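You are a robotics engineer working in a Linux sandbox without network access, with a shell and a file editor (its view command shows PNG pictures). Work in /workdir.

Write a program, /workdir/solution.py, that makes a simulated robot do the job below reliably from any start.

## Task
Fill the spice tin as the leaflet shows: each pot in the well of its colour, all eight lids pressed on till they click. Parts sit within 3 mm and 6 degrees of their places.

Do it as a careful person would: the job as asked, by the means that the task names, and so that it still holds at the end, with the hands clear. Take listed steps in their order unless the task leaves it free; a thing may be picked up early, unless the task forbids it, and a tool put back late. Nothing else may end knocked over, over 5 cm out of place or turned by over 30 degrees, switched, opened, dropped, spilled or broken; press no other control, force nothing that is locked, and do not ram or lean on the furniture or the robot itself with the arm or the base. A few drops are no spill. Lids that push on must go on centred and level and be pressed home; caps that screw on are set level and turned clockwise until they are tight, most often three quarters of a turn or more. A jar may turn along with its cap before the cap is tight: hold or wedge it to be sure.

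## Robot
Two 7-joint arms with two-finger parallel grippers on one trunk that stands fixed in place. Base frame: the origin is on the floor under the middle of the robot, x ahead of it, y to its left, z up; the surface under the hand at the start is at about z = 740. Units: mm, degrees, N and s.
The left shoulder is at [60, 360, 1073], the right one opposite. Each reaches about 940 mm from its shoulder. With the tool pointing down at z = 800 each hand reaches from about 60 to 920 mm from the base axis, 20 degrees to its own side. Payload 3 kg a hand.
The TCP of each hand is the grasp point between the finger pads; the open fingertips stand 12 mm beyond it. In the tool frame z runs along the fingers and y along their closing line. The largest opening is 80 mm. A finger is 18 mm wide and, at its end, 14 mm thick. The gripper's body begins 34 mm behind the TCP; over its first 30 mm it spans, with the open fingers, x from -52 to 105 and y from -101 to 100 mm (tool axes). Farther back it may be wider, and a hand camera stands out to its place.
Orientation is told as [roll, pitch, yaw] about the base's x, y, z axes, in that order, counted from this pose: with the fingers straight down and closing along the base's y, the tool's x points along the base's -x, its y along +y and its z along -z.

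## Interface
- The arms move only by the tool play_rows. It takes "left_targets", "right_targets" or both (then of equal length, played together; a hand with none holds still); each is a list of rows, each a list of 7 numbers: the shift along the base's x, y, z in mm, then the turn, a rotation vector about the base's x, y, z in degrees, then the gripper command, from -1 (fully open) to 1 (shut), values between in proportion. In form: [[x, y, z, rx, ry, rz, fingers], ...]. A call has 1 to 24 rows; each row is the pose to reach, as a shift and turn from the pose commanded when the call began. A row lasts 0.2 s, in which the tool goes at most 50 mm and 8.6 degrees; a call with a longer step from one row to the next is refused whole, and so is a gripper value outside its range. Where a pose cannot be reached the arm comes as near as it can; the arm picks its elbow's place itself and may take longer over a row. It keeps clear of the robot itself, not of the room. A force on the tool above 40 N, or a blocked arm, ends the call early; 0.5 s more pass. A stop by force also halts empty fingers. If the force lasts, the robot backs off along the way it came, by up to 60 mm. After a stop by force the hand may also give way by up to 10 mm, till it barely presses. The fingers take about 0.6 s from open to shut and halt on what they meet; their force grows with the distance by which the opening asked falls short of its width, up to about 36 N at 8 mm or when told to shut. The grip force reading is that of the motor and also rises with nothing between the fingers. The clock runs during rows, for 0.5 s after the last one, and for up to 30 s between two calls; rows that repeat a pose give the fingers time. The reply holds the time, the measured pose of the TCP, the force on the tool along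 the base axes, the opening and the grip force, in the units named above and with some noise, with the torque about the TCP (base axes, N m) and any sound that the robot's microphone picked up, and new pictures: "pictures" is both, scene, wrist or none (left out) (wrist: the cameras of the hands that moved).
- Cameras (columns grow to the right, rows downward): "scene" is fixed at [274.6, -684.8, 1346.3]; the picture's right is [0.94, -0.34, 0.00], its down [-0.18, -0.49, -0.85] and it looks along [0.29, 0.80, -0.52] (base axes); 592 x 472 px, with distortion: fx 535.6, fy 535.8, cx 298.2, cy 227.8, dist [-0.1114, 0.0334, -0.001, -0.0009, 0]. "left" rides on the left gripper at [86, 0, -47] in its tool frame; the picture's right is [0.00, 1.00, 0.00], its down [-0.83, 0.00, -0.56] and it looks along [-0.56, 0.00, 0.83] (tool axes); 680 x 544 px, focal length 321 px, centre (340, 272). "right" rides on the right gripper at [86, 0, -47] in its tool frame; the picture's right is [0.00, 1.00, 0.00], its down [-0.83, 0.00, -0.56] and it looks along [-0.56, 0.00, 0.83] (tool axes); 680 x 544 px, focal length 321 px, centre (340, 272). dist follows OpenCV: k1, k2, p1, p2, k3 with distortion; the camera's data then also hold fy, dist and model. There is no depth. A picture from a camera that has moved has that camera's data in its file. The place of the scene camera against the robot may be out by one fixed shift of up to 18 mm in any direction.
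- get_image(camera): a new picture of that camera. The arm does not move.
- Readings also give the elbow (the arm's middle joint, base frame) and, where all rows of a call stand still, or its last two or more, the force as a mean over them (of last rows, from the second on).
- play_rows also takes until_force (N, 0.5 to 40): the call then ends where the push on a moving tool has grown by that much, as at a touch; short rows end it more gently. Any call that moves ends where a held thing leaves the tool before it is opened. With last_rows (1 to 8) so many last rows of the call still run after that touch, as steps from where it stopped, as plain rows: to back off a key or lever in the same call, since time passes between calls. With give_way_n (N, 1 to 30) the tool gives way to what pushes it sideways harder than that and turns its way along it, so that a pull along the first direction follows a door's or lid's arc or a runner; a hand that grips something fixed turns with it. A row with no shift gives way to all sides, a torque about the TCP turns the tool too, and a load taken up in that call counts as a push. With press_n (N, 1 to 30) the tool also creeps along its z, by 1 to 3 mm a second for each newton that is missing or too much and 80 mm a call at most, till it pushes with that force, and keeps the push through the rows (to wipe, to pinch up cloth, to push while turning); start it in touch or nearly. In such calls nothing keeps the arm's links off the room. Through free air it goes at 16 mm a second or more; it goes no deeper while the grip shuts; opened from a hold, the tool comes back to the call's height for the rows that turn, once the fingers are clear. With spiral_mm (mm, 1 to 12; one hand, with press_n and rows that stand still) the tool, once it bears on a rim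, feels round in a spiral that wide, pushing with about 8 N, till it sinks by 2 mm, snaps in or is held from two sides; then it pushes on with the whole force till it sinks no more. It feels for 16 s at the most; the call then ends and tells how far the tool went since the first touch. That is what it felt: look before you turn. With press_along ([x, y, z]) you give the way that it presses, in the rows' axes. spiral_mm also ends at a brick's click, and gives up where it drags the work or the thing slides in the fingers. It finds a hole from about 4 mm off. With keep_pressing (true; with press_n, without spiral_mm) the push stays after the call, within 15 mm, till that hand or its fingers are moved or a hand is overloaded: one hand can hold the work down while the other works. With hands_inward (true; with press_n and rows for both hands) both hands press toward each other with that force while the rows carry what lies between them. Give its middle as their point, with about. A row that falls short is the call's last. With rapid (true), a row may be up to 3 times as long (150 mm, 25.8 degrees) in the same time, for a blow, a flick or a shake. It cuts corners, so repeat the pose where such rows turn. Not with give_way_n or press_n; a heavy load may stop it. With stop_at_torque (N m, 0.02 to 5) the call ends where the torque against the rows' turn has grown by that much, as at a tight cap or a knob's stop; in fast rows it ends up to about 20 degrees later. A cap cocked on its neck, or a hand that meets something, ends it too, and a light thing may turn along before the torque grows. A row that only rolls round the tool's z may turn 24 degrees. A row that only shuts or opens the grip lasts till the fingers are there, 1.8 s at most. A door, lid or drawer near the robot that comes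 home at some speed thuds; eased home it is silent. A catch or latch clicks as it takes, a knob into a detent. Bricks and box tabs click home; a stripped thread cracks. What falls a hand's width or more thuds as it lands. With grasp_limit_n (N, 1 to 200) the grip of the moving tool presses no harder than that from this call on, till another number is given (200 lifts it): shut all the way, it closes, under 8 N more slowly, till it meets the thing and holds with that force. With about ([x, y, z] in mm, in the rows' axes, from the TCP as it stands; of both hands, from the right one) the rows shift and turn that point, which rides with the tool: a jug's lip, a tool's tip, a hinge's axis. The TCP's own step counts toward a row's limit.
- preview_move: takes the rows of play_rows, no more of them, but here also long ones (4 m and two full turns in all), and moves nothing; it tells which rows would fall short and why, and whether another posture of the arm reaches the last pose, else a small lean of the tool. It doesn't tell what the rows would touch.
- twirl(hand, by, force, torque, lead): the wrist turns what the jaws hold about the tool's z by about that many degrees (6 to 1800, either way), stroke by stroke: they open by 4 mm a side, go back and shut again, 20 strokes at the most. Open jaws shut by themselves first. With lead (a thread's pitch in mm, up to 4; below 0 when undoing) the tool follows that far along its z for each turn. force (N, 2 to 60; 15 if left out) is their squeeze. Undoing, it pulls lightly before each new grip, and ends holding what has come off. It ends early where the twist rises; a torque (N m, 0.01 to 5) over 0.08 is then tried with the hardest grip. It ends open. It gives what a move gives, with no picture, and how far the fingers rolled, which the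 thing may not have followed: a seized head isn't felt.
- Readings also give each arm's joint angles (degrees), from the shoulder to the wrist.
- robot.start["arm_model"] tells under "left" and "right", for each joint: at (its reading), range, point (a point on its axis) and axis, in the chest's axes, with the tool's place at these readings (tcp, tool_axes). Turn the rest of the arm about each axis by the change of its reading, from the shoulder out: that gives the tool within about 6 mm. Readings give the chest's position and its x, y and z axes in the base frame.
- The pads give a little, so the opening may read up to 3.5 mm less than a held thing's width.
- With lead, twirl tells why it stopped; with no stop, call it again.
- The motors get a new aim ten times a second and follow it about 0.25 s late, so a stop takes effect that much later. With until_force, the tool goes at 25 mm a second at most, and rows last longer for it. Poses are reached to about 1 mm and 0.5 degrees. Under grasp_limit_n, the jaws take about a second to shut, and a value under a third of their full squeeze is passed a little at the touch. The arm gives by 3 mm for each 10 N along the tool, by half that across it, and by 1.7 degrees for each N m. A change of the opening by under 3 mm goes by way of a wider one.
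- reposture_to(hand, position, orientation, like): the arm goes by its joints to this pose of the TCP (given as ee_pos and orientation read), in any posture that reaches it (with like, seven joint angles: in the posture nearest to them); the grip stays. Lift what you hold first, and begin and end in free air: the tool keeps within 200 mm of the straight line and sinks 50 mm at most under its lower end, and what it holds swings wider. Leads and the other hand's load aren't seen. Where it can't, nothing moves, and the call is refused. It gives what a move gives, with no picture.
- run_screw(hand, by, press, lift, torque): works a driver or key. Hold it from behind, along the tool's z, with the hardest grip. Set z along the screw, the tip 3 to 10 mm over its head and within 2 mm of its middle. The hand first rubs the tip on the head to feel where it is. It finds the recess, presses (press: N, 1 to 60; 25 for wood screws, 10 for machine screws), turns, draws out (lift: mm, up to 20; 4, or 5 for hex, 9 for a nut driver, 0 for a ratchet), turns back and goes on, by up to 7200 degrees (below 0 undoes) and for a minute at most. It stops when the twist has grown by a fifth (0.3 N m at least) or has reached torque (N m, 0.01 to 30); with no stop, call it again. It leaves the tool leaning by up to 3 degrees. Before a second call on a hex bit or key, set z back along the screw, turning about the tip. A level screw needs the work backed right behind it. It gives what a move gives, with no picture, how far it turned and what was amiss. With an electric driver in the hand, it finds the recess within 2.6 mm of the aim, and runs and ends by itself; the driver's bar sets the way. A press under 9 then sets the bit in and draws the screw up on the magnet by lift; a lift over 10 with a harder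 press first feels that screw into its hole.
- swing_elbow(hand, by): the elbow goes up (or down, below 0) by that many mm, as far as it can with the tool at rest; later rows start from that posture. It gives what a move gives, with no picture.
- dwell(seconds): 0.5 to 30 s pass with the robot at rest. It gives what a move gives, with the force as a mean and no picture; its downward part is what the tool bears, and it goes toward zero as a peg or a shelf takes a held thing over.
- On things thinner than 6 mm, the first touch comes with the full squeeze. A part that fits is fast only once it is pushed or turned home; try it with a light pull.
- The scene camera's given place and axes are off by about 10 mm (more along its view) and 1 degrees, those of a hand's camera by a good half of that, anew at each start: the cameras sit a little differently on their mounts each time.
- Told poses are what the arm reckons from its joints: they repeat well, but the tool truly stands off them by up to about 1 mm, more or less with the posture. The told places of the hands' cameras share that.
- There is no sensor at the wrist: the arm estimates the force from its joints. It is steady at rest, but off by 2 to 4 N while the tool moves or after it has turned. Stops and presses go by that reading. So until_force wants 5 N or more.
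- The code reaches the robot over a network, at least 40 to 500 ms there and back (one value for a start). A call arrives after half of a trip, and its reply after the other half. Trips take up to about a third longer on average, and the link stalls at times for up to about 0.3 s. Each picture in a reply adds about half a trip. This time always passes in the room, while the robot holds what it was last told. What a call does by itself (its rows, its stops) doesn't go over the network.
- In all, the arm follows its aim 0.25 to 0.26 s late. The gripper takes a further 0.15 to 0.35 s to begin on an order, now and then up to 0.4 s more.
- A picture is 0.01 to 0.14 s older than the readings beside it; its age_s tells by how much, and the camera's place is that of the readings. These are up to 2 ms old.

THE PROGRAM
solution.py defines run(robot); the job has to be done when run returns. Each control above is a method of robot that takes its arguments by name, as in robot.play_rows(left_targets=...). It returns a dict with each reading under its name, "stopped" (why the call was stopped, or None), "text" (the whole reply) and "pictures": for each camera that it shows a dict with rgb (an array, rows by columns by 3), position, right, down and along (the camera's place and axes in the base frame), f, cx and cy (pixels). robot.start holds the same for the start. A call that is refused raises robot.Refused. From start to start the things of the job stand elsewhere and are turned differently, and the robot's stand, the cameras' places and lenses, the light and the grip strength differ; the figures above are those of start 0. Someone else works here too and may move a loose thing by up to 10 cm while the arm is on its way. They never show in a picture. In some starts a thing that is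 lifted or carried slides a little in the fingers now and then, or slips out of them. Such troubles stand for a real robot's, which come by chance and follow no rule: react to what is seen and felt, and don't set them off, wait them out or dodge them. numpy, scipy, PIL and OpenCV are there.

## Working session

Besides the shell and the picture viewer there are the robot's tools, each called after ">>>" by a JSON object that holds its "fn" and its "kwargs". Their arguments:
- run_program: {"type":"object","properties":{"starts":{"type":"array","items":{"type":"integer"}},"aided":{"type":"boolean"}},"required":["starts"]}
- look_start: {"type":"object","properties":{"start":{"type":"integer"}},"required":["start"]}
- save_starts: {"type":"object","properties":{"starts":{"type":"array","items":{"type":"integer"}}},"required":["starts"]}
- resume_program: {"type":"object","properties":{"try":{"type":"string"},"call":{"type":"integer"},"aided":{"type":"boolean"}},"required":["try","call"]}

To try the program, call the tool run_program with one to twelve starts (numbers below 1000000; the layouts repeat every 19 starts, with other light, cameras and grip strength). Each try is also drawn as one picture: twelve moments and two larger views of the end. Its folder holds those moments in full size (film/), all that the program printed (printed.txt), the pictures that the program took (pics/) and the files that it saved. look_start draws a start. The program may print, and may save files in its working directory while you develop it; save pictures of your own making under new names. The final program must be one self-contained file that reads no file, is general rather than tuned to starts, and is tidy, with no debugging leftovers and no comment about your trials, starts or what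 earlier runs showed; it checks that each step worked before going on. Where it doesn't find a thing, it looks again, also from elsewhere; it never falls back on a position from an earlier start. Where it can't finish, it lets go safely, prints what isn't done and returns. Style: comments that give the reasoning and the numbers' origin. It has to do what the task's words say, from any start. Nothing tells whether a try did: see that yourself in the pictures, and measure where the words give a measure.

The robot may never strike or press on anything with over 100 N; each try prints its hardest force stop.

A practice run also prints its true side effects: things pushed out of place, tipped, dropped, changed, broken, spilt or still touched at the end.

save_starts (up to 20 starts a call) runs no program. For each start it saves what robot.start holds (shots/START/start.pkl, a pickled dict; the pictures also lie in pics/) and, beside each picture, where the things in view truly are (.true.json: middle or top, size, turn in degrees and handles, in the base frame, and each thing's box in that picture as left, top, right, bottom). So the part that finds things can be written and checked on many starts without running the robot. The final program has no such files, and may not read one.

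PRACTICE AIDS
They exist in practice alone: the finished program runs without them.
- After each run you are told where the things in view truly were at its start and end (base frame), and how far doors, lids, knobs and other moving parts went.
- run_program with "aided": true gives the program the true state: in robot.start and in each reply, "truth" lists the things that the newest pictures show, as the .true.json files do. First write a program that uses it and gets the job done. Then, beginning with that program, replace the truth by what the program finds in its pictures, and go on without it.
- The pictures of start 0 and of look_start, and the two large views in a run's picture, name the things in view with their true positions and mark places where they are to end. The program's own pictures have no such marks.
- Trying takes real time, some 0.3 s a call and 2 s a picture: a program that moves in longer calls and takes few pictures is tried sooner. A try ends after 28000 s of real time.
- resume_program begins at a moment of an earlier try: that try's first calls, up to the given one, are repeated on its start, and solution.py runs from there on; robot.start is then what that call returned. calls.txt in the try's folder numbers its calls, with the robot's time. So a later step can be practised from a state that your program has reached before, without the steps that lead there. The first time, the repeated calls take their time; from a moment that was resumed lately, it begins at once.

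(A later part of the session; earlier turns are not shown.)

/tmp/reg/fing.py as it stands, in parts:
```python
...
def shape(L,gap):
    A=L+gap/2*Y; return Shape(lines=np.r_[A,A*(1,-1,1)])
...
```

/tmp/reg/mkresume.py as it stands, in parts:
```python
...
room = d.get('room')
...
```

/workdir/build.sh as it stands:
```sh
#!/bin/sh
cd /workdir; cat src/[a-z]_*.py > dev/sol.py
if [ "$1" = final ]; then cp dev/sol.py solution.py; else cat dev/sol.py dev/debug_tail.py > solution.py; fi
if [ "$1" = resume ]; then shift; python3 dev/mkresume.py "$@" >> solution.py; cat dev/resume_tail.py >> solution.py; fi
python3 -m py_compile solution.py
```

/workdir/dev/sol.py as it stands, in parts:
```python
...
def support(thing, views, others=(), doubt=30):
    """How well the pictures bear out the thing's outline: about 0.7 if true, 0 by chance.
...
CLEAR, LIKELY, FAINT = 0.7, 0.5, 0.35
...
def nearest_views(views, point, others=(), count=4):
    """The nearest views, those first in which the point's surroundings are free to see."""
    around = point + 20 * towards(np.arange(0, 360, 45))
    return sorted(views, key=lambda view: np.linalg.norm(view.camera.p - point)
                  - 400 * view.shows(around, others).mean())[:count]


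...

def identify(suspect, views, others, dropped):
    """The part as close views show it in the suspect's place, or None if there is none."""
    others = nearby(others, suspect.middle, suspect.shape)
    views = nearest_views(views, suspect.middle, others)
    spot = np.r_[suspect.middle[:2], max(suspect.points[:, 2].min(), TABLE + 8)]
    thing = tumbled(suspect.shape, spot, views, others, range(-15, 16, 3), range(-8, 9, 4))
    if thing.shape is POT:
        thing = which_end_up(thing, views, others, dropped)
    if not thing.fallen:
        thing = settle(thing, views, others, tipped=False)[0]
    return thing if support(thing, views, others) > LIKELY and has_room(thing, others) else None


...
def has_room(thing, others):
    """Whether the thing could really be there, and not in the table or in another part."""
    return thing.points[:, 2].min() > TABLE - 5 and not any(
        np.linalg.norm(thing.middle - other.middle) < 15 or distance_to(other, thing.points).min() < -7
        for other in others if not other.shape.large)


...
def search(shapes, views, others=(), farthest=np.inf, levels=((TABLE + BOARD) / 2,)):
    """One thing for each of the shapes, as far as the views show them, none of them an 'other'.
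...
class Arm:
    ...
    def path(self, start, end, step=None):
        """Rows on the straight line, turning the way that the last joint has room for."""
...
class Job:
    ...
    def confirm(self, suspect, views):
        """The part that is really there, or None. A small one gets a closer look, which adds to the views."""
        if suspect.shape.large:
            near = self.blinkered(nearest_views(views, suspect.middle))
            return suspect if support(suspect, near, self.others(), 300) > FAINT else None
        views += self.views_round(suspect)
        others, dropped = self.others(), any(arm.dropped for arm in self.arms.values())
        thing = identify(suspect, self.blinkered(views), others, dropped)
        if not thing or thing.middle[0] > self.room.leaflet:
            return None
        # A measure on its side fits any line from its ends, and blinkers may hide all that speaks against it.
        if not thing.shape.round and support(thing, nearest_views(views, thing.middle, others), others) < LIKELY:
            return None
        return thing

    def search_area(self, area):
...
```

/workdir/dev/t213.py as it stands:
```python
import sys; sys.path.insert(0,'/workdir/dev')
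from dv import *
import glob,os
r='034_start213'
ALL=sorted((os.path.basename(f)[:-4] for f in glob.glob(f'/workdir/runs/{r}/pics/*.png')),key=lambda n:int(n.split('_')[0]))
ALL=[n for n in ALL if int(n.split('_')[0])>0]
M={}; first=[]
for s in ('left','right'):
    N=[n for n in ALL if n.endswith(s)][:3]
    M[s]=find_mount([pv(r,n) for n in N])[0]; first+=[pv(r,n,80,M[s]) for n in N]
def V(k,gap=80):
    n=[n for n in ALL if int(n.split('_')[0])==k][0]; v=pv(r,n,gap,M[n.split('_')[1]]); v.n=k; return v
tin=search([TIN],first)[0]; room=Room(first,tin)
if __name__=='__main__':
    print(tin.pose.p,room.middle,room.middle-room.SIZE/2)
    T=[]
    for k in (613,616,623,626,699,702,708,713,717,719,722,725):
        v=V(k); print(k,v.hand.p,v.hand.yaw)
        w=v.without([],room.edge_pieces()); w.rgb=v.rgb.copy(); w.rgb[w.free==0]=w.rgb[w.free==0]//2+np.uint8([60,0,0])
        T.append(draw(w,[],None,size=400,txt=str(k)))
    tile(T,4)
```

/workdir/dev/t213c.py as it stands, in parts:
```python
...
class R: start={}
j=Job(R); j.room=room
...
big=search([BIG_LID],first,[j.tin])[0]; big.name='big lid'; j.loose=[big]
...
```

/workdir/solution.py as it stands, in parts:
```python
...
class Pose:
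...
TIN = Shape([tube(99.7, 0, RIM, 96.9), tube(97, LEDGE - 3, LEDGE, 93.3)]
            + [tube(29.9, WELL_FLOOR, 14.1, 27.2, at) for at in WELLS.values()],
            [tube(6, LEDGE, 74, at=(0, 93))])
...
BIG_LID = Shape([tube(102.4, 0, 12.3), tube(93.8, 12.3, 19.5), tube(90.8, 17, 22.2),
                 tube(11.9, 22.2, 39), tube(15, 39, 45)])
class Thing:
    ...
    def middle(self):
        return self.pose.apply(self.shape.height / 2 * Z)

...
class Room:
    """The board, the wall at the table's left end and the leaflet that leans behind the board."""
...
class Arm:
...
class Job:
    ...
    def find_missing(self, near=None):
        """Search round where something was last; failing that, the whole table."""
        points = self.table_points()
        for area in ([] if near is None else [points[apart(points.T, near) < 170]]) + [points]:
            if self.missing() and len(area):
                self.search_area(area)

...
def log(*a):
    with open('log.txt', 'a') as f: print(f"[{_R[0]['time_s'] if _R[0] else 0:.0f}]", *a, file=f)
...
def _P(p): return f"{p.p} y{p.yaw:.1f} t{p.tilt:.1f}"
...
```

```bash
cd /workdir && python3 - <<'E'
import sys; sys.path.insert(0,'dev'); from ed import *
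sub(J,'''        # A measure on its side fits any line from its ends, and blinkers may hide all that speaks against it.
        if not thing.shape.round and support(thing, nearest_views(views, thing.middle, others), others) < LIKELY:
            return None
        return thing
''','''        # Edge on, a measure fits any line, and the blinkers may have hidden all that speaks against it.
        return thing if thing.shape.round or is_borne_out(thing, views, others) else None
''')
sub(F,'''def identify(suspect, views, others, dropped):''','''def is_borne_out(thing, views, others):
    """Whether close views show the thing. A measure needs less: mirroring the table, it gets only 0.5."""
    return support(thing, nearest_views(views, thing.middle, others), others) > (LIKELY if thing.shape.round else 0.45)


def identify(suspect, views, others, dropped):''')
sub(F,'''    return thing if support(thing, views, others) > LIKELY and has_room(thing, others) else None''','''    return thing if is_borne_out(thing, views, others) and has_room(thing, others) else None''')
E
./build.sh; cat dev/mkresume.py dev/resume_tail.py; sed -n 560,600p runs/034_start213/calls.txt | tr '\n' ';'
```

```text
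import sys, pickle, glob, base64
run, n = sys.argv[1], int(sys.argv[2])
mounts = {}
for f in sorted(glob.glob(f'/workdir/runs/{run}/v*.pkl'))[:n]:
    d = pickle.load(open(f, 'rb')); mounts[d['side']] = d['mount']
    if d['world'] and 'home' not in mounts: mounts['home'] = d['world'][0][1]
L = lambda x: [L(y) for y in x] if isinstance(x, (list, tuple)) else x.tolist() if hasattr(x, 'tolist') else x
room = d.get('room')
if room is None: room = [float(x) for x in sys.argv[3:5]]
print('_RESUME =', repr(dict(mounts={k: L(v) for k, v in mounts.items()}, world=L(d['world']), done=d['done'], room=L(room))))
calls = [l.split()[0] for l in open(f'/workdir/runs/{run}/calls.txt') if 'get_image' in l]
print('resume at call', calls[n - 1], 'load', d['load'] and d['load'][0], file=sys.stderr)
def _survey(self):
    S = {'tin': TIN, 'pot lid': POT_LID, "inner plate": PLATE, "big lid": BIG_LID, "purple measure": PURPLE, "steel measure": STEEL}
    W = [Thing(t[0], S.get(t[0], POT), Pose(t[1], np.array(t[2]))) for t in _RESUME['world']]
    self.tin = W.pop(0); self.tin_home = np.array(_RESUME['mounts']['home'])
    for slot, done in zip(self.slots, _RESUME['done']):
        if done: slot.filled = bool(W.pop(0))
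    self.loose = W
    self.room = Room.__new__(Room); self.room.middle = np.array(_RESUME['room'])
    for side, arm in self.arms.items():
        arm.mount = Pose(_RESUME['mounts'][side][0], np.array(_RESUME['mounts'][side][1])); arm.opening = min(80, arm.gap)
Job.survey = _survey
560 1067.4 s play_rows;561 1068.6 s play_rows;562 1068.8 s get_image;563 1071.9 s play_rows;564 1073.0 s swing_elbow;565 1074.4 s play_rows;566 1075.5 s swing_elbow;567 1078.6 s play_rows;568 1079.8 s play_rows;569 1080.0 s get_image;570 1083.1 s play_rows;571 1084.3 s play_rows;572 1084.4 s get_image;573 1099.1 s play_rows;574 1102.2 s play_rows;575 1103.6 s play_rows;576 1105.2 s play_rows;577 1108.3 s play_rows;578 1109.7 s play_rows;579 1109.8 s get_image;580 1113.0 s play_rows;581 1113.1 s get_image;582 1114.4 s play_rows;583 1116.2 s play_rows;584 1118.9 s play_rows;585 1119.0 s get_image;586 1122.3 s play_rows;587 1122.4 s get_image;588 1124.4 s play_rows;589 1124.5 s get_image;590 1125.6 s play_rows;591 1125.8 s get_image;592 1128.7 s play_rows;593 1128.8 s get_image;594 1130.5 s play_rows;595 1130.7 s get_image;596 1132.4 s play_rows;597 1132.5 s get_image;598 1149.2 s play_rows;599 1150.2 s swing_elbow;600 1151.2 s play_rows;
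```

```bash
cd /workdir && ./build.sh && cd dev && python3 - <<'E' >> ../solution.py
from t213c import *
P=lambda p: f'Pose({p.p.tolist()}, np.array({p.R.tolist()}))'
print(f'''
_survey0 = Job.survey
def _survey(self):
    if _R[0]['time_s'] < 5: return _survey0(self)
    self.tin = Thing('tin', TIN, {P(j.tin.pose)})
    self.loose = [Thing('big lid', BIG_LID, {P(big.pose)})]
    for s in self.slots[:-2]: s.filled = True
    self.room = Room.__new__(Room); self.room.middle = np.array({room.middle.tolist()}); self.room.snags = []
    self.arms['left'].wall = self.room.wall
    self.arms['left'].mount = {P(M['left'])}
    self.arms['right'].mount = {P(M['right'])}
    self.arm = self.arms['right']
    self.find_missing(np.array([480., 40, 850]))
Job.survey = _survey
_call0 = Arm.call
def _call(self, control, **k):
    before = _P(self.pose)
    try: _call0(self, control, **k)
    finally:
        if control != 'get_image' and self.readings['stopped'] and 'as much as was asked' not in self.readings['text']:
            log('!! STOP', control, before, _P(self.pose), [f.name for f in _tb.extract_stack() if f.name != 'g'][-6:], self.readings['text'][:900])
Arm.call = _call
''')
E
cd .. && python3 -m py_compile solution.py && tail -5 solution.py | cut -c1-150
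```

```text
    finally:
        if control != 'get_image' and self.readings['stopped'] and 'as much as was asked' not in self.readings['text']:
            log('!! STOP', control, before, _P(self.pose), [f.name for f in _tb.extract_stack() if f.name != 'g'][-6:], self.readings['text'][:900])
Arm.call = _call
```

>>> {"fn": "resume_program", "kwargs": {"try": "034_start213", "call": 581}}

```text
start 213: the program ran to its end; ended at 1580 s after 205 calls; force stops 0; side effects: none; picture: runs/037_start213/film.png
truly, at the start (base frame, mm): round spice tin middle [679.0, 142.0, 790.0], turned -89.0 degrees; salt pot middle [562.0, 523.0, 771.0], turned -109.0 degrees; chilli pot middle [426.0, -35.0, 759.0], turned 1.0 degrees; turmeric pot middle [453.0, 50.0, 759.0], turned 143.0 degrees; mustard pot middle [450.0, 501.0, 759.0], turned 103.0 degrees; curry leaf pot middle [560.0, -44.0, 771.0], turned -144.0 degrees; dal pot middle [526.0, 342.0, 771.0], turned 157.0 degrees; cumin pot middle [555.0, -343.0, 759.0], turned 156.0 degrees; small steel measure middle [699.0, 283.0, 757.0], turned -3.0 degrees; purple measure middle [678.0, 2.0, 759.0], turned 178.0 degrees; notched inner plate middle [734.0, 500.0, 762.0], turned -11.0 degrees; pot lid middle [428.0, 366.0, 752.0], turned -55.0 degrees; pot lid middle [434.0, 139.0, 752.0], turned -121.0 degrees; pot lid middle [419.0, 263.0, 752.0], turned 154.0 degrees; pot lid middle [427.0, -184.0, 752.0], turned 53.0 degrees; pot lid middle [522.0, 192.0, 764.0], turned 108.0 degrees
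truly, at the end (base frame, mm): round spice tin middle [679.0, 142.0, 790.0], turned -90.0 degrees; small steel measure middle [637.0, 140.0, 822.0], turned -89.0 degrees; purple measure middle [721.0, 144.0, 824.0], turned -89.0 degrees; notched inner plate middle [679.0, 141.0, 824.0], turned -90.0 degrees; big round lid middle [679.0, 142.0, 842.0], turned -67.0 degrees
The tin is filled and shut.
```

>>> {"fn": "run_program", "kwargs": {"starts": [215], "aided": true}}

```text
start 215: the program ran to its end; ended at 922 s after 457 calls; force stops 0; side effects: none; picture: runs/038_start215/film.png
truly, at the start (base frame, mm): round spice tin middle [735.0, 180.0, 790.0], turned -90.0 degrees; salt pot middle [644.0, 330.0, 771.0], turned -53.0 degrees; chilli pot middle [596.0, -104.0, 771.0], turned 20.0 degrees; turmeric pot middle [484.0, 546.0, 759.0], turned 138.0 degrees; mustard pot middle [556.0, 422.0, 771.0], turned 90.0 degrees; curry leaf pot middle [510.0, -128.0, 765.0], turned 166.0 degrees; dal pot middle [571.0, 633.0, 765.0], turned 77.0 degrees; cumin pot middle [484.0, 125.0, 759.0], turned 92.0 degrees; small steel measure middle [771.0, 361.0, 757.0], turned -4.0 degrees; purple measure middle [685.0, 12.0, 759.0], turned -174.0 degrees; notched inner plate middle [751.0, 518.0, 762.0], turned 97.0 degrees; pot lid middle [468.0, 364.0, 752.0], turned -72.0 degrees; pot lid middle [567.0, 258.0, 764.0], turned -90.0 degrees; pot lid middle [482.0, 248.0, 752.0], turned 43.0 degrees; pot lid middle [820.0, 34.0, 764.0], turned 88.0 degrees; pot lid middle [479.0, 13.0, 752.0], turned -81.0 degrees
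truly, at the end (base frame, mm): round spice tin middle [736.0, 181.0, 790.0], turned -90.0 degrees; small steel measure middle [694.0, 180.0, 822.0], turned -90.0 degrees; purple measure middle [779.0, 181.0, 824.0], turned -90.0 degrees; notched inner plate middle [736.0, 180.0, 824.0], turned -90.0 degrees; big round lid middle [736.0, 181.0, 842.0], turned 174.0 degrees
The tin is filled and shut.
```

```bash
cd /workdir; grep -E '!!|STOCK|END|PLAN' runs/037_start213/log.txt | cut -c1-230; echo; grep -E '!!' runs/038_start215/log.txt | cut -c1-250; python3 - <<'E'
import re,numpy as np
L=open('/workdir/runs/038_start215/log.txt').read().split('\n'); cur=''
for l in L:
    if 'PLAN' in l: cur=l[:130]
    m=re.search(r' F \[([^\]]*)\]',l)
    if m and np.linalg.norm(eval(m.group(1)))>15: print(cur,'|',l[:140])
a=[l.split() for l in open('/workdir/runs/034_start215/calls.txt')]; b=[l.split() for l in open('/workdir/runs/038_start215/calls.txt')]
print([x[3] for x in a]==[x[3] for x in b])
da=np.diff([0]+[float(x[1]) for x in a]); db=np.diff([0]+[float(x[1]) for x in b])
print([(i+1,a[i][3],round(da[i],1),round(db[i],1),b[i][1]) for i in range(len(a)) if abs(da[i]-db[i])>.55])
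E
```

```text
[1113] !! FIND ['steel measure'] (array([480.,  40., 850.]),)
[1139] STOCK 3 8 {}
[1207] !! IDENT [10, 9, 12, 3] [485.1 -90.1 764.9] y-89.1 t86.1 0.46 [ 487.8 -104.6  757. ] y67.9 t86.3 
[1241] !! elbow [-52.9, 481.0, 1354.1]
[1249] !! IDENT [13, 16, 14, 15] [701.9 109.5 830.2] y122.0 t73.9 0.29 None
[1292] !! elbow [-52.9, 478.9, 1356.0]
[1301] !! IDENT [13, 17, 16, 20] [702.6 107.  830.7] y115.2 t73.6 0.36 None
[1351] !! IDENT [22, 23, 21, 24] [420.7  73.9 746. ] y-162.6 t75.7 0.60 [427.9  67.4 751.9] y-168.4 t84.5 
[1351] PLAN steel measure [427.9  67.4 751.9] y-168.4 t84.5 cost inf left lean -45.0 w 28.2 
[1351] !! STAND UP steel measure [427.9  67.4 751.9] y-168.4 t84.5
[1414] !! FIND ['steel measure'] (array([440. ,  75. , 754.1]),)
[1428] STOCK 29 33 {}
[1455] !! IDENT [36, 35, 34, 37] [444.6  80.3 740. ] y143.9 t0.0 0.72 [444.9  81.6 740. ] y143.8 t0.0 
[1455] PLAN steel measure [444.9  81.6 740. ] y143.8 t0.0 cost 5.6 right lean 5.0 w 10.7 
[1520] PLAN big lid [ 717.6 -182.3  752. ] y-0.0 t0.0 cost 2.0 right lean -5.0 w 30.0 
[1580] END [] cpu 320 pics 50

[79] !! FIND [] ()
False
[(5, 'play_rows', np.float64(1.6), np.float64(2.3), '8.9'), (9, 'play_rows', np.float64(2.1), np.float64(2.8), '14.3'), (15, 'play_rows', np.float64(2.6), np.float64(2.0), '24.1'), (21, 'play_rows', np.float64(2.1), np.float64(1.4), '31.1'), (55, 'play_rows', np.float64(21.1), np.float64(20.0), '99.7'), (56, 'play_rows', np.float64(1.5), np.float64(2.3), '102.0'), (65, 'swing_elbow', np.float64(1.2), np.float64(0.4), '120.2'), (66, 'get_image', np.float64(0.3), np.float64(3.8), '124.0'), (67, 'play_rows', np.float64(3.8), np.float64(0.3), '124.3'), (68, 'get_image', np.float64(0.3), np.float64(1.6), '125.9'), (69, 'play_rows', np.float64(1.6), np.float64(3.7), '129.6'),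 (70, 'play_rows', np.float64(3.6), np.float64(1.6), '131.2'), (73, 'play_rows', np.float64(1.6), np.float64(0.3), '134.7'), (74, 'get_image', np.float64(0.3), np.float64(2.8), '137.5'), (75, 'play_rows', np.float64(2.8), np.float64(3.4), '140.9'), (76, 'play_rows', np.float64(3.0), np.float64(1.4), '142.3'), (82, 'play_rows', np.float64(3.2), np.float64(4.0), '155.5'), (83, 'play_rows', np.float64(1.9), np.float64(3.3), '158.8'), (84, 'get_image', np.float64(0.3), np.float64(1.5), '160.3'), (85, 'play_rows', np.float64(3.9), np.float64(0.3), '160.6'), (86, 'get_image', np.float64(0.3), np.float64(4.6), '165.2'), (87, 'play_rows', np.float64(1.6), np.float64(0.3), '165.5'), (88, 'play_rows', np.float64(3.4), np.float64(1.6), '167.1'), (89, 'play_rows', np.float64(1.6), np.float64(3.6), '170.7'), (92, 'get_image', np.float64(0.3), np.float64(1.4), '175.3'), (93, 'play_rows', np.float64(2.6), np.float64(0.3), '175.6'), (95, 'play_rows', np.float64(1.5), np.float64(3.2), '181.6'), (102, 'play_rows', np.float64(3.2), np.float64(2.0), '195.9'), (103, 'play_rows', np.float64(1.4), np.float64(0.3), '196.2'), (104, 'get_image', np.float64(0.3), np.float64(3.9), '200.1'), (105, 'play_rows', np.float64(3.9), np.float64(0.3), '200.4'), (106, 'get_image', np.float64(0.2), np.float64(1.6), '202.0'), (107, 'play_rows', np.float64(1.7), np.float64(3.6), '205.6'), (108, 'play_rows', np.float64(3.6), np.float64(1.6), '207.2'), (111, 'play_rows', np.float64(1.6), np.float64(0.3), '210.6'), (112, 'get_image', np.float64(0.3), np.float64(3.1), '213.7'), (113, 'play_rows', np.float64(2.8), np.float64(3.4), '217.1'), (114, 'play_rows', np.float64(3.6), np.float64(1.3), '218.4'), (121, 'play_rows', np.float64(3.2), np.float64(1.3), '232.5'), (122, 'get_image', np.float64(0.3), np.float64(1.6),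 '234.1'), (123, 'play_rows', np.float64(3.8), np.float64(0.3), '234.4'), (124, 'get_image', np.float64(0.3), np.float64(3.8), '238.2'), (125, 'play_rows', np.float64(1.6), np.float64(0.3), '238.5'), (126, 'play_rows', np.float64(3.6), np.float64(1.8), '240.3'), (127, 'play_rows', np.float64(1.8), np.float64(3.6), '243.9'), (130, 'get_image', np.float64(0.2), np.float64(1.6), '248.5'), (131, 'play_rows', np.float64(2.8), np.float64(0.3), '248.8'), (132, 'play_rows', np.float64(3.5), np.float64(2.8), '251.6'), (133, 'get_image', np.float64(0.3), np.float64(3.2), '254.8'), (134, 'play_rows', np.float64(3.4), np.float64(2.1), '256.9'), (137, 'play_rows', np.float64(1.9), np.float64(0.3), '260.9'), (139, 'swing_elbow', np.float64(1.3), np.float64(2.1), '266.3'), (140, 'play_rows', np.float64(1.7), np.float64(3.2), '269.5'), (141, 'get_image', np.float64(0.3), np.float64(3.2), '272.7'), (142, 'play_rows', np.float64(4.0), np.float64(0.2), '272.9'), (143, 'get_image', np.float64(0.3), np.float64(3.9), '276.8'), (144, 'play_rows', np.float64(1.7), np.float64(0.3), '277.1'), (145, 'play_rows', np.float64(3.5), np.float64(1.7), '278.8'), (146, 'play_rows', np.float64(1.6), np.float64(3.5), '282.3'), (149, 'get_image', np.float64(0.3), np.float64(1.6), '286.9'), (150, 'play_rows', np.float64(2.8), np.float64(0.3), '287.2'), (151, 'play_rows', np.float64(4.0), np.float64(3.1), '290.3'), (156, 'play_rows', np.float64(4.0), np.float64(3.2), '300.3'), (159, 'play_rows', np.float64(3.2), np.float64(1.2), '306.9'), (170, 'play_rows', np.float64(2.3), np.float64(4.1), '329.1'), (171, 'get_image', np.float64(0.3), np.float64(2.5), '331.6'), (172, 'play_rows', np.float64(3.4), np.float64(0.3), '331.9'), (173, 'get_image', np.float64(0.2), np.float64(3.4), '335.3'), (174, 'play_rows', np.float64(3.3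), np.float64(0.2), '335.5'), (175, 'play_rows', np.float64(1.3), np.float64(3.3), '338.8'), (176, 'play_rows', np.float64(3.2), np.float64(2.3), '341.1'), (177, 'play_rows', np.float64(1.4), np.float64(3.3), '344.4'), (178, 'get_image', np.float64(0.3), np.float64(3.1), '347.5'), (179, 'play_rows', np.float64(4.0), np.float64(0.3), '347.8'), (180, 'get_image', np.float64(0.3), np.float64(4.2), '352.0'), (181, 'play_rows', np.float64(1.7), np.float64(0.2), '352.2'), (182, 'play_rows', np.float64(3.6), np.float64(1.7), '353.9'), (183, 'play_rows', np.float64(1.7), np.float64(3.4), '357.3'), (186, 'get_image', np.float64(0.3), np.float64(1.6), '362.1'), (187, 'play_rows', np.float64(2.7), np.float64(0.2), '362.3'), (188, 'play_rows', np.float64(3.0), np.float64(3.9), '366.2'), (189, 'get_image', np.float64(0.4), np.float64(2.0), '368.2'), (190, 'play_rows', np.float64(3.3), np.float64(0.3), '368.5'), (191, 'get_image', np.float64(0.3), np.float64(3.4), '371.9'), (192, 'play_rows', np.float64(3.2), np.float64(0.3), '372.2'), (193, 'play_rows', np.float64(1.6), np.float64(3.2), '375.4'), (194, 'play_rows', np.float64(3.2), np.float64(1.6), '377.0'), (195, 'play_rows', np.float64(2.6), np.float64(3.2), '380.2'), (196, 'get_image', np.float64(0.3), np.float64(1.4), '381.6'), (197, 'play_rows', np.float64(2.9), np.float64(0.3), '381.9'), (198, 'get_image', np.float64(0.3), np.float64(2.9), '384.8'), (199, 'play_rows', np.float64(1.6), np.float64(0.3), '385.1'), (200, 'play_rows', np.float64(2.4), np.float64(1.7), '386.8'), (201, 'play_rows', np.float64(3.1), np.float64(2.2), '389.0'), (202, 'play_rows', np.float64(1.6), np.float64(3.0), '392.0'), (205, 'get_image', np.float64(0.3), np.float64(1.8), '396.8'), (206, 'play_rows', np.float64(3.4), np.float64(0.3), '397.1'), (207, 'play_rows',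 np.float64(2.6), np.float64(3.2), '400.3'), (208, 'get_image', np.float64(0.2), np.float64(3.4), '403.7'), (209, 'play_rows', np.float64(3.4), np.float64(0.3), '404.0'), (210, 'get_image', np.float64(0.3), np.float64(3.4), '407.4'), (211, 'play_rows', np.float64(3.2), np.float64(0.3), '407.7'), (212, 'play_rows', np.float64(1.6), np.float64(3.2), '410.9'), (213, 'play_rows', np.float64(3.2), np.float64(1.6), '412.5'), (214, 'play_rows', np.float64(1.7), np.float64(3.3), '415.8'), (215, 'get_image', np.float64(0.2), np.float64(2.6), '418.4'), (216, 'play_rows', np.float64(3.0), np.float64(0.3), '418.7'), (217, 'get_image', np.float64(0.2), np.float64(3.0), '421.7'), (218, 'play_rows', np.float64(1.8), np.float64(0.3), '422.0'), (220, 'play_rows', np.float64(3.1), np.float64(2.4), '426.0'), (221, 'play_rows', np.float64(1.6), np.float64(2.9), '428.9'), (224, 'get_image', np.float64(0.2), np.float64(2.0), '434.0'), (225, 'play_rows', np.float64(3.4), np.float64(0.3), '434.3'), (227, 'get_image', np.float64(0.3), np.float64(3.2), '440.6'), (229, 'get_image', np.float64(0.3), np.float64(2.6), '446.4'), (230, 'play_rows', np.float64(3.3), np.float64(0.2), '446.6'), (231, 'play_rows', np.float64(1.6), np.float64(3.5), '450.1'), (232, 'play_rows', np.float64(3.3), np.float64(0.2), '450.3'), (233, 'play_rows', np.float64(1.8), np.float64(3.3), '453.6'), (234, 'get_image', np.float64(0.3), np.float64(1.7), '455.3'), (236, 'get_image', np.float64(0.2), np.float64(3.2), '461.8'), (237, 'play_rows', np.float64(1.8), np.float64(0.3), '462.1'), (238, 'play_rows', np.float64(2.2), np.float64(2.9), '465.0'), (239, 'play_rows', np.float64(3.0), np.float64(0.3), '465.3'), (242, 'play_rows', np.float64(1.8), np.float64(3.1), '472.3'), (243, 'get_image', np.float64(0.3), np.float64(1.6), '473.9'),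 (244, 'play_rows', np.float64(3.3), np.float64(1.6), '475.5'), (245, 'play_rows', np.float64(3.2), np.float64(1.8), '477.3'), (248, 'get_image', np.float64(0.3), np.float64(2.8), '483.6'), (249, 'play_rows', np.float64(3.2), np.float64(0.2), '483.8'), (250, 'play_rows', np.float64(1.6), np.float64(3.4), '487.2'), (251, 'play_rows', np.float64(3.2), np.float64(0.3), '487.5'), (252, 'play_rows', np.float64(2.2), np.float64(3.2), '490.7'), (253, 'get_image', np.float64(0.3), np.float64(1.7), '492.4'), (255, 'get_image', np.float64(0.3), np.float64(2.2), '498.0'), (256, 'play_rows', np.float64(1.7), np.float64(0.2), '498.2'), (257, 'play_rows', np.float64(2.4), np.float64(3.0), '501.2'), (258, 'play_rows', np.float64(2.9), np.float64(0.3), '501.5'), (260, 'play_rows', np.float64(1.5), np.float64(2.4), '505.6'), (261, 'play_rows', np.float64(2.1), np.float64(2.8), '508.4'), (262, 'get_image', np.float64(0.3), np.float64(1.6), '510.0'), (263, 'play_rows', np.float64(3.0), np.float64(1.6), '511.6'), (264, 'play_rows', np.float64(3.1), np.float64(2.0), '513.6'), (265, 'play_rows', np.float64(3.4), np.float64(0.3), '513.9'), (266, 'play_rows', np.float64(1.9), np.float64(3.4), '517.3'), (267, 'get_image', np.float64(0.4), np.float64(2.9), '520.2'), (268, 'play_rows', np.float64(3.4), np.float64(0.3), '520.5'), (269, 'get_image', np.float64(0.3), np.float64(3.4), '523.9'), (270, 'play_rows', np.float64(3.2), np.float64(0.3), '524.2'), (271, 'play_rows', np.float64(1.6), np.float64(3.2), '527.4'), (272, 'play_rows', np.float64(3.2), np.float64(1.6), '529.0'), (274, 'get_image', np.float64(0.3), np.float64(1.8), '534.1'), (275, 'play_rows', np.float64(3.1), np.float64(0.3), '534.4'), (276, 'get_image', np.float64(0.3), np.float64(3.0), '537.4'), (277, 'play_rows', np.float64(1.8),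 np.float64(0.3), '537.7'), (278, 'play_rows', np.float64(2.4), np.float64(1.8), '539.5'), (279, 'play_rows', np.float64(2.9), np.float64(2.3), '541.8'), (280, 'play_rows', np.float64(1.6), np.float64(3.1), '544.9'), (282, 'play_rows', np.float64(2.3), np.float64(1.6), '548.1'), (283, 'get_image', np.float64(0.3), np.float64(1.8), '549.9'), (284, 'play_rows', np.float64(3.2), np.float64(0.3), '550.2'), (285, 'play_rows', np.float64(3.2), np.float64(5.2), '555.4'), (287, 'get_image', np.float64(0.3), np.float64(2.1), '559.7'), (291, 'play_rows', np.float64(1.6), np.float64(0.3), '566.9'), (293, 'play_rows', np.float64(3.2), np.float64(1.6), '571.8'), (294, 'play_rows', np.float64(1.1), np.float64(3.3), '575.1'), (295, 'get_image', np.float64(0.4), np.float64(3.4), '578.5'), (296, 'play_rows', np.float64(3.1), np.float64(0.2), '578.7'), (297, 'get_image', np.float64(0.3), np.float64(3.0), '581.7'), (298, 'play_rows', np.float64(1.6), np.float64(0.3), '582.0'), (299, 'play_rows', np.float64(2.4), np.float64(1.6), '583.6'), (301, 'play_rows', np.float64(1.6), np.float64(3.0), '589.2'), (304, 'get_image', np.float64(0.3), np.float64(2.0), '594.3'), (305, 'play_rows', np.float64(4.7), np.float64(0.3), '594.6'), (306, 'play_rows', np.float64(1.2), np.float64(5.4), '600.0'), (307, 'play_rows', np.float64(1.7), np.float64(2.5), '602.5'), (308, 'play_rows', np.float64(3.2), np.float64(1.1), '603.6'), (309, 'get_image', np.float64(0.3), np.float64(2.1), '605.7'), (311, 'get_image', np.float64(0.3), np.float64(2.6), '611.5'), (312, 'play_rows', np.float64(3.2), np.float64(0.3), '611.8'), (313, 'play_rows', np.float64(1.6), np.float64(3.4), '615.2'), (314, 'play_rows', np.float64(3.2), np.float64(0.2), '615.4'), (316, 'get_image', np.float64(0.2), np.float64(2.4), '621.0'), (318, 'get_image',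 np.float64(0.3), np.float64(1.3), '625.5'), (319, 'play_rows', np.float64(1.7), np.float64(3.1), '628.6'), (320, 'play_rows', np.float64(2.2), np.float64(1.2), '629.8'), (321, 'play_rows', np.float64(3.1), np.float64(0.3), '630.1'), (322, 'play_rows', np.float64(1.6), np.float64(2.9), '633.0'), (323, 'play_rows', np.float64(1.6), np.float64(0.3), '633.3'), (325, 'get_image', np.float64(0.3), np.float64(2.4), '637.4'), (326, 'play_rows', np.float64(5.3), np.float64(3.0), '640.4'), (327, 'play_rows', np.float64(2.4), np.float64(1.5), '641.9'), (330, 'play_rows', np.float64(3.2), np.float64(0.3), '645.4'), (331, 'play_rows', np.float64(1.2), np.float64(2.3), '647.7'), (332, 'get_image', np.float64(0.3), np.float64(2.7), '650.4'), (333, 'play_rows', np.float64(3.5), np.float64(0.2), '650.6'), (334, 'get_image', np.float64(0.3), np.float64(3.5), '654.1'), (335, 'play_rows', np.float64(2.8), np.float64(0.3), '654.4'), (336, 'play_rows', np.float64(3.5), np.float64(2.3), '656.7'), (337, 'get_image', np.float64(0.4), np.float64(3.6), '660.3'), (338, 'play_rows', np.float64(3.4), np.float64(0.3), '660.6'), (339, 'get_image', np.float64(0.3), np.float64(3.4), '664.0'), (340, 'play_rows', np.float64(3.3), np.float64(0.3), '664.3'), (341, 'play_rows', np.float64(1.6), np.float64(3.3), '667.6'), (342, 'play_rows', np.float64(3.2), np.float64(1.9), '669.5'), (344, 'play_rows', np.float64(2.6), np.float64(3.2), '675.8'), (345, 'get_image', np.float64(0.3), np.float64(2.6), '678.4'), (346, 'play_rows', np.float64(4.7), np.float64(1.3), '679.7'), (348, 'play_rows', np.float64(3.7), np.float64(4.6), '684.6'), (349, 'play_rows', np.float64(3.5), np.float64(0.3), '684.9'), (350, 'play_rows', np.float64(1.6), np.float64(3.6), '688.5'), (351, 'play_rows', np.float64(1.7), np.float64(3.6), '692.1'),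 (355, 'get_image', np.float64(0.3), np.float64(1.2), '698.7'), (356, 'play_rows', np.float64(3.4), np.float64(2.7), '701.4'), (358, 'play_rows', np.float64(6.2), np.float64(3.3), '705.1'), (359, 'play_rows', np.float64(3.2), np.float64(0.2), '705.3'), (360, 'play_rows', np.float64(3.2), np.float64(6.0), '711.3'), (361, 'play_rows', np.float64(2.0), np.float64(3.2), '714.5'), (362, 'swing_elbow', np.float64(1.3), np.float64(3.2), '717.7'), (363, 'get_image', np.float64(0.3), np.float64(1.3), '719.0'), (364, 'play_rows', np.float64(3.4), np.float64(2.0), '721.0'), (367, 'play_rows', np.float64(1.7), np.float64(0.3), '725.2'), (369, 'play_rows', np.float64(2.3), np.float64(1.6), '730.1'), (370, 'get_image', np.float64(0.2), np.float64(3.4), '733.5'), (371, 'play_rows', np.float64(3.5), np.float64(2.2), '735.7'), (373, 'play_rows', np.float64(2.3), np.float64(3.3), '739.3'), (374, 'play_rows', np.float64(3.6), np.float64(0.3), '739.6'), (376, 'play_rows', np.float64(1.5), np.float64(3.6), '745.3'), (380, 'get_image', np.float64(0.3), np.float64(1.2), '751.9'), (381, 'play_rows', np.float64(3.3), np.float64(2.6), '754.5'), (383, 'play_rows', np.float64(8.1), np.float64(3.5), '758.2'), (384, 'play_rows', np.float64(3.2), np.float64(0.3), '758.5'), (385, 'get_image', np.float64(0.3), np.float64(7.5), '766.0'), (389, 'play_rows', np.float64(1.6), np.float64(0.2), '773.1'), (391, 'play_rows', np.float64(3.2), np.float64(2.0), '778.4'), (392, 'get_image', np.float64(0.2), np.float64(3.2), '781.6'), (393, 'play_rows', np.float64(2.3), np.float64(3.3), '784.9'), (394, 'play_rows', np.float64(5.6), np.float64(0.2), '785.1'), (396, 'play_rows', np.float64(1.6), np.float64(5.6), '792.9'), (397, 'play_rows', np.float64(1.6), np.float64(2.5), '795.4'), (399, 'play_rows', np.float64(2.4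), np.float64(1.6), '798.8'), (400, 'get_image', np.float64(0.3), np.float64(2.2), '801.0'), (401, 'play_rows', np.float64(3.8), np.float64(2.4), '803.4'), (404, 'play_rows', np.float64(1.7), np.float64(0.4), '807.8'), (406, 'play_rows', np.float64(2.4), np.float64(1.6), '812.6'), (407, 'get_image', np.float64(0.2), np.float64(3.2), '815.8'), (408, 'play_rows', np.float64(3.4), np.float64(2.6), '818.4'), (410, 'play_rows', np.float64(2.1), np.float64(3.4), '822.0'), (411, 'play_rows', np.float64(3.6), np.float64(0.3), '822.3'), (412, 'play_rows', np.float64(1.4), np.float64(2.2), '824.5'), (413, 'play_rows', np.float64(1.5), np.float64(3.4), '827.9'), (416, 'play_rows', np.float64(2.4), np.float64(1.8), '833.0'), (417, 'get_image', np.float64(0.3), np.float64(1.2), '834.2'), (418, 'play_rows', np.float64(3.5), np.float64(2.4), '836.6'), (420, 'play_rows', np.float64(6.2), np.float64(3.3), '840.2'), (421, 'swing_elbow', np.float64(1.2), np.float64(0.3), '840.5'), (422, 'play_rows', np.float64(1.2), np.float64(6.8), '847.3'), (424, 'play_rows', np.float64(1.9), np.float64(1.3), '850.0'), (425, 'play_rows', np.float64(3.4), np.float64(1.2), '851.2'), (426, 'play_rows', np.float64(2.4), np.float64(3.9), '855.1'), (427, 'get_image', np.float64(0.3), np.float64(2.2), '857.3'), (428, 'play_rows', np.float64(3.5), np.float64(0.5), '857.8'), (429, 'get_image', np.float64(0.3), np.float64(4.0), '861.8'), (430, 'play_rows', np.float64(2.7), np.float64(0.3), '862.1'), (433, 'get_image', np.float64(0.3), np.float64(2.7), '870.8'), (434, 'play_rows', np.float64(3.3), np.float64(0.3), '871.1'), (435, 'get_image', np.float64(0.5), np.float64(3.4), '874.5'), (436, 'play_rows', np.float64(3.3), np.float64(0.3), '874.8'), (437, 'play_rows', np.float64(1.9), np.float64(3.2), '878.0'), (438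, 'play_rows', np.float64(3.2), np.float64(2.1), '880.1'), (441, 'swing_elbow', np.float64(1.5), np.float64(3.2), '889.7'), (456, 'play_rows', np.float64(2.6), np.float64(1.4), '919.3'), (457, 'swing_elbow', np.float64(1.3), np.float64(2.6), '921.9')]
```

```bash
cd /workdir && python3 - <<'E'
import numpy as np
a=[l.split() for l in open('/workdir/runs/034_start215/calls.txt')]
d=np.diff([0]+[float(x[1]) for x in a]); out=''; k=0
for i in range(54,380):
    if a[i][3]=='get_image':
        out+='| '; k+=1
        if k%5==0: out+=f'\n{i+2}: '
    else: out+=('e' if a[i][3]=='swing_elbow' else '')+f'{d[i]:.1f} '
print(out)
E
grep PLAN runs/038_start215/log.txt | cut -c1-120 | head -14
```

```text
21.1 1.5 1.5 3.3 | 3.4 | 3.4 2.0 3.5 e1.2 | 3.8 | 1.6 3.6 1.6 1.6 1.6 | 
75: 2.8 3.0 | 3.3 | 3.2 2.1 3.2 1.9 | 3.9 | 1.6 3.4 1.6 1.6 1.6 | 
93: 2.6 3.2 1.5 | 3.4 | 3.2 2.1 3.3 3.2 1.4 | 3.9 | 1.7 3.6 1.6 1.5 1.6 | 
113: 2.8 3.6 | 3.4 | 3.3 2.2 3.3 3.2 | 3.8 | 1.6 3.6 1.8 1.6 1.6 | 
131: 2.8 3.5 | 3.4 | 3.2 1.9 3.3 e1.3 1.7 | 4.0 | 1.7 3.5 1.6 1.6 1.6 | 
150: 2.8 4.0 3.0 | 3.3 | 4.0 2.1 3.2 3.2 | 3.9 | 1.6 3.5 1.6 1.6 1.6 | 
169: 3.1 2.3 | 3.4 | 3.3 1.3 3.2 1.4 | 4.0 | 1.7 3.6 1.7 1.6 1.5 | 
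187: 2.7 3.0 | 3.3 | 3.2 1.6 3.2 2.6 | 2.9 | 1.6 2.4 3.1 1.6 1.5 1.8 | 
206: 3.4 2.6 | 3.4 | 3.2 1.6 3.2 1.7 | 3.0 | 1.8 2.1 3.1 1.6 1.6 1.8 | 
225: 3.4 3.2 | 3.4 | 3.3 1.6 3.3 1.8 | 3.0 | 1.8 2.2 3.0 1.7 1.6 1.8 | 
244: 3.3 3.2 | 3.4 | 3.2 1.6 3.2 2.2 | 2.9 | 1.7 2.4 2.9 1.8 1.5 2.1 | 
263: 3.0 3.1 3.4 1.9 | 3.4 | 3.2 1.6 3.2 3.3 | 3.1 | 1.8 2.4 2.9 1.6 1.6 2.3 | 
284: 3.2 3.2 2.2 | 3.3 | 3.2 1.6 3.3 3.2 1.1 | 3.1 | 1.6 2.4 2.7 1.6 1.6 2.0 | 
305: 4.7 1.2 1.7 3.2 | 3.3 | 3.2 1.6 3.2 3.4 | 3.0 | 1.7 2.2 3.1 1.6 1.6 2.0 | 
326: 5.3 2.4 e1.3 1.3 3.2 1.2 | 3.5 | 2.8 3.5 | 3.4 | 3.3 1.6 3.2 3.2 2.6 | 
346: 4.7 | 3.7 3.5 1.6 1.7 2.0 1.1 2.6 | 3.4 | 6.2 3.2 3.2 2.0 e1.3 | 3.4 | 
366: 3.3 1.7 3.1 2.3 | 3.5 | 2.3 3.6 1.9 1.5 1.8 1.2 2.6 | 
[79] PLAN salt pot [643.9 329.8 752. ] y-0.0 t0.0 cost 1.5 left lean 0.0 w 50.0 
[134] PLAN turmeric pot [484.2 545.6 740. ] y0.0 t0.0 cost 3.4 left lean -5.0 w 50.0 
[175] PLAN mustard pot [556.2 421.8 752. ] y0.0 t0.0 cost 4.9 left lean -5.0 w 50.0 
[210] PLAN chilli pot [ 595.9 -103.7  752. ] y-0.0 t0.0 cost 3.7 left lean -5.0 w 50.0 
[248] PLAN curry leaf pot [ 515.4 -127.5  746.3] y-0.2 t16.5 cost 4.7 left lean 10.0 w 50.0 
[287] PLAN cumin pot [484.9 124.6 740. ] y-0.0 t0.0 cost 3.5 left lean 5.0 w 50.0 
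[322] PLAN dal pot [570.9 627.1 746.2] y-0.2 t16.4 cost 6.8 left lean 0.0 w 50.0 
[362] PLAN turmeric pot's lid [567.2 257.7 752. ] y0.0 t0.0 cost 2.3 left lean 0.0 w 17.0 
[397] PLAN mustard pot's lid [468.4 364.2 740. ] y-0.0 t0.0 cost 2.3 left lean 0.0 w 17.0 
[434] PLAN chilli pot's lid [819.4  34.5 752. ] y-0.0 t0.0 cost 9.1 left lean 10.0 w 17.0 
[477] PLAN salt pot's lid [479.2  13.1 740. ] y-0.0 t0.0 cost 2.3 left lean 0.0 w 17.0 
[514] PLAN curry leaf pot's lid [482.3 247.4 740. ] y-0.0 t0.0 cost 2.5 left lean 0.0 w 17.0 
[550] PLAN cumin pot's lid [ 605.7 -299.1  740. ] y-0.0 t0.0 cost 3.3 right lean -5.0 w 17.0 
[594] PLAN dal pot's lid [ 491.7 -237.6  740. ] y-0.0 t0.0 cost 6.8 left lean 25.0 w 17.0 
```

```bash
cd /workdir && sed -n 173,176p runs/034_start215/calls.txt && cat > solution.py <<'E'
def run(robot):
    print(robot.start["text"][:1200])
    robot.get_image(camera="left")
E
```

```text
173 334.3 s get_image
174 337.6 s play_rows
175 338.9 s play_rows
176 342.1 s play_rows
```

>>> {"fn": "resume_program", "kwargs": {"try": "034_start215", "call": 175, "aided": true}}

```text
start 215: the program ran to its end; ended at 339 s after 1 calls; force stops 1, the hardest at 40 N; side effects: sb cumin is still touched; picture: runs/039_start215/film.png
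truly, at the start (base frame, mm): round spice tin middle [735.0, 180.0, 790.0], turned -90.0 degrees; salt pot middle [644.0, 330.0, 771.0], turned -53.0 degrees; chilli pot middle [596.0, -104.0, 771.0], turned 20.0 degrees; turmeric pot middle [484.0, 546.0, 759.0], turned 138.0 degrees; mustard pot middle [556.0, 422.0, 771.0], turned 90.0 degrees; curry leaf pot middle [510.0, -128.0, 765.0], turned 166.0 degrees; dal pot middle [571.0, 633.0, 765.0], turned 77.0 degrees; cumin pot middle [484.0, 125.0, 759.0], turned 92.0 degrees; small steel measure middle [771.0, 361.0, 757.0], turned -4.0 degrees; purple measure middle [685.0, 12.0, 759.0], turned -174.0 degrees; notched inner plate middle [751.0, 518.0, 762.0], turned 97.0 degrees; pot lid middle [468.0, 364.0, 752.0], turned -72.0 degrees; pot lid middle [567.0, 258.0, 764.0], turned -90.0 degrees; pot lid middle [482.0, 248.0, 752.0], turned 43.0 degrees; pot lid middle [820.0, 34.0, 764.0], turned 88.0 degrees; pot lid middle [479.0, 13.0, 752.0], turned -81.0 degrees
truly, at the end (base frame, mm): round spice tin middle [735.0, 180.0, 790.0], turned -90.0 degrees; salt pot middle [735.0, 181.0, 775.0], turned -47.0 degrees; turmeric pot middle [791.0, 148.0, 775.0], turned 84.0 degrees; mustard pot middle [791.0, 212.0, 775.0], turned 108.0 degrees; curry leaf pot middle [735.0, 244.0, 775.0], turned 73.0 degrees; dal pot middle [680.0, 212.0, 775.0], turned 4.0 degrees; cumin pot middle [484.0, 126.0, 759.0], turned 92.0 degrees; small steel measure middle [771.0, 361.0, 757.0], turned -4.0 degrees; purple measure middle [685.0, 12.0, 759.0], turned -174.0 degrees; notched inner plate middle [751.0, 518.0, 762.0], turned 97.0 degrees; pot lid middle [468.0, 364.0, 752.0], turned -72.0 degrees; pot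 lid middle [482.0, 248.0, 752.0], turned 43.0 degrees; pot lid middle [820.0, 34.0, 764.0], turned 88.0 degrees; pot lid middle [479.0, 13.0, 752.0], turned -81.0 degrees; pot lid middle [605.0, -300.0, 752.0], turned -163.0 degrees; pot lid middle [491.0, -238.0, 752.0], turned 91.0 degrees
time_s: 338.9
left_ee_pos: [483.8, 125.7, 777.1]
left_orientation: [-0.1, 0.2, -28.3]
left_force: [-0.9, 0.4, 0.0]
left_mean force: [-0.33, -0.05, 1.44]
left_moment: [0.04, -0.12, 0.04]
left_finger_gap: 48.6
left_grasp_force: 33.9
left_joint angles: [17.1, 24.8, 9.7, 138.3, -13.0, 17.8, 10.0]
left_elbow: [253.0, 285.9, 1326.0]
right_ee_pos: [340.5, -369.9, 1080.2]
right_orientation: [-0.2, 0.0, 0.3]
right_force: [1.7, 0.5, -0.1]
right_mean force: [2.08, 0.71, -0.22]
right_moment: [-0.1, -0.01, 0.01]
right_finger_gap: 80.1
right_grasp_force: 0.1
right_joint angles: [7.9, -52.4, -8.6, 160.6, -7.4, 71.6, 4.6]
right_elbow: [-137.1, -399.8, 1330.1]
left joints allow a turn about the tool's z of: [250.0, -160.0]
chest position: [-0.3, -0.2, 1073.0]
chest axes: [[1.0, 0.0, 0.0], [0.0, 1.0, 0.0], [0.0, 0.0, 1.0]]
stops so far: 1, the hardest at 40 N
stopped in row 1 (left hand): the force on the tool passed its limit at 40 N (the readings are from after the stop); the commanded pose is now the measured one
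```

```bash
cd /workdir && ./build.sh final && ls runs/039_start215/pics; ls runs/034_start215/pics | grep -E '^1[67].*png' | tr '\n' ' '; grep -A8 'PLAN dal pot \[' runs/038_start215/log.txt | cut -c1-200
```

```text
211_left.json
211_left.png
162_left.png 164_left.png 171_left.png 173_left.png [322] PLAN dal pot [570.9 627.1 746.2] y-0.2 t16.4 cost 6.8 left lean 0.0 w 50.0 
[332]   recheck [52] None 0.73 [571.  627.1 746.2] y0.2 t16.4 err [-0.1 -0.5 -0.6] tilt 16.4/17
[335]   recheck [53] None 0.72 [570.8 627.  745.9] y-0.3 t16.6 err [-0.2 -0.6 -0.9] tilt 16.6/17
[335]   recheck [53, 52] None 0.79 [571.  627.2 745.7] y-0.1 t16.5 err [ 0.  -0.5 -1.1] tilt 16.5/17
[341]   picked [  0.6  -0.  -38.1] [ 0.2 -0. ] 48.3 [-20  36 -11 111  30  45  -5]
[348]   load 54 0.66 0.66 0.66 [  0.6  -0.1 -37.7] axis [0.2 0.3] gap 48.3 err [ 0.4 -0.5 -0. ] tilt 0.5/1
[348]   tin [54] True 0.72 [735.1 179.7 751.7] y-89.9 t0.0 err [ 0.1 -0.3 -0.3] tilt 0.0/0 dyaw 0.1
[352]   load 55 0.59 0.61 0.61 [  0.6  -0.2 -37.7] axis [0.2 0.3] gap 48.3 err [-0.2  0.6 -0.5] tilt 0.2/1
[352]   tin [55] True 0.66 [734.9 180.4 751.9] y-90.0 t0.0 err [-0.1  0.4 -0.1] tilt 0.0/0 dyaw -0.0
```

```bash
cd /workdir && ./build.sh final && cp solution.py dev/final_v4.py && diff dev/final_v3.py solution.py; grep -nE 'truth|pickle|open\(|DEV|log\(' solution.py | grep -v 'np.log'; python3 -m pyflakes solution.py 2>&1 | head; awk 'length>120' solution.py | wc -l; sed -n 1,30p solution.py
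```

```text
608a609,613
> def is_borne_out(thing, views, others):
>     """Whether close views show the thing. A measure needs less: mirroring the table, it gets only 0.5."""
>     return support(thing, nearest_views(views, thing.middle, others), others) > (LIKELY if thing.shape.round else 0.45)
> 
> 
619c624
<     return thing if support(thing, views, others) > LIKELY and has_room(thing, others) else None
---
>     return thing if is_borne_out(thing, views, others) and has_room(thing, others) else None
1385c1390
<         yield from (guess for value, guess in guesses[:4] if value > FAINT)
---
>         yield from (guess for value, guess in guesses[:8] if value > FAINT)
1416,1418c1421,1426
<         dropped = any(arm.dropped for arm in self.arms.values())
<         thing = identify(suspect, self.blinkered(views), self.others(), dropped)
<         return thing if thing and thing.middle[0] < self.room.leaflet else None
---
>         others, dropped = self.others(), any(arm.dropped for arm in self.arms.values())
>         thing = identify(suspect, self.blinkered(views), others, dropped)
>         if not thing or thing.middle[0] > self.room.leaflet:
>             return None
>         # Edge on, a measure fits any line, and the blinkers may have hidden all that speaks against it.
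>         return thing if thing.shape.round or is_borne_out(thing, views, others) else None
python3.13: No module named pyflakes
0
"""Fill the spice tin: seven pots, their lids, the inner plate, two measures, the big lid.

Every part is described by a few upright tubes. That one description gives the outline that
is fitted to the hand cameras' pictures, tells what hides what, and is the obstacle that the
grasp planner keeps the hand off. Units: mm, degrees, N.
"""
import contextlib
import copy
import itertools

import cv2
import numpy as np
from scipy.optimize import linear_sum_assignment
from scipy.spatial.transform import Rotation

# ------------------------------------------------------------------------------ geometry

X, Y, Z = np.eye(3)


def unit(v):
    return v / np.maximum(np.linalg.norm(v, axis=-1, keepdims=True), 1e-9)


def dot(a, b):
    return (a * b).sum(-1)


def turn(vector):
    """The rotation matrix of a rotation vector in degrees."""
```

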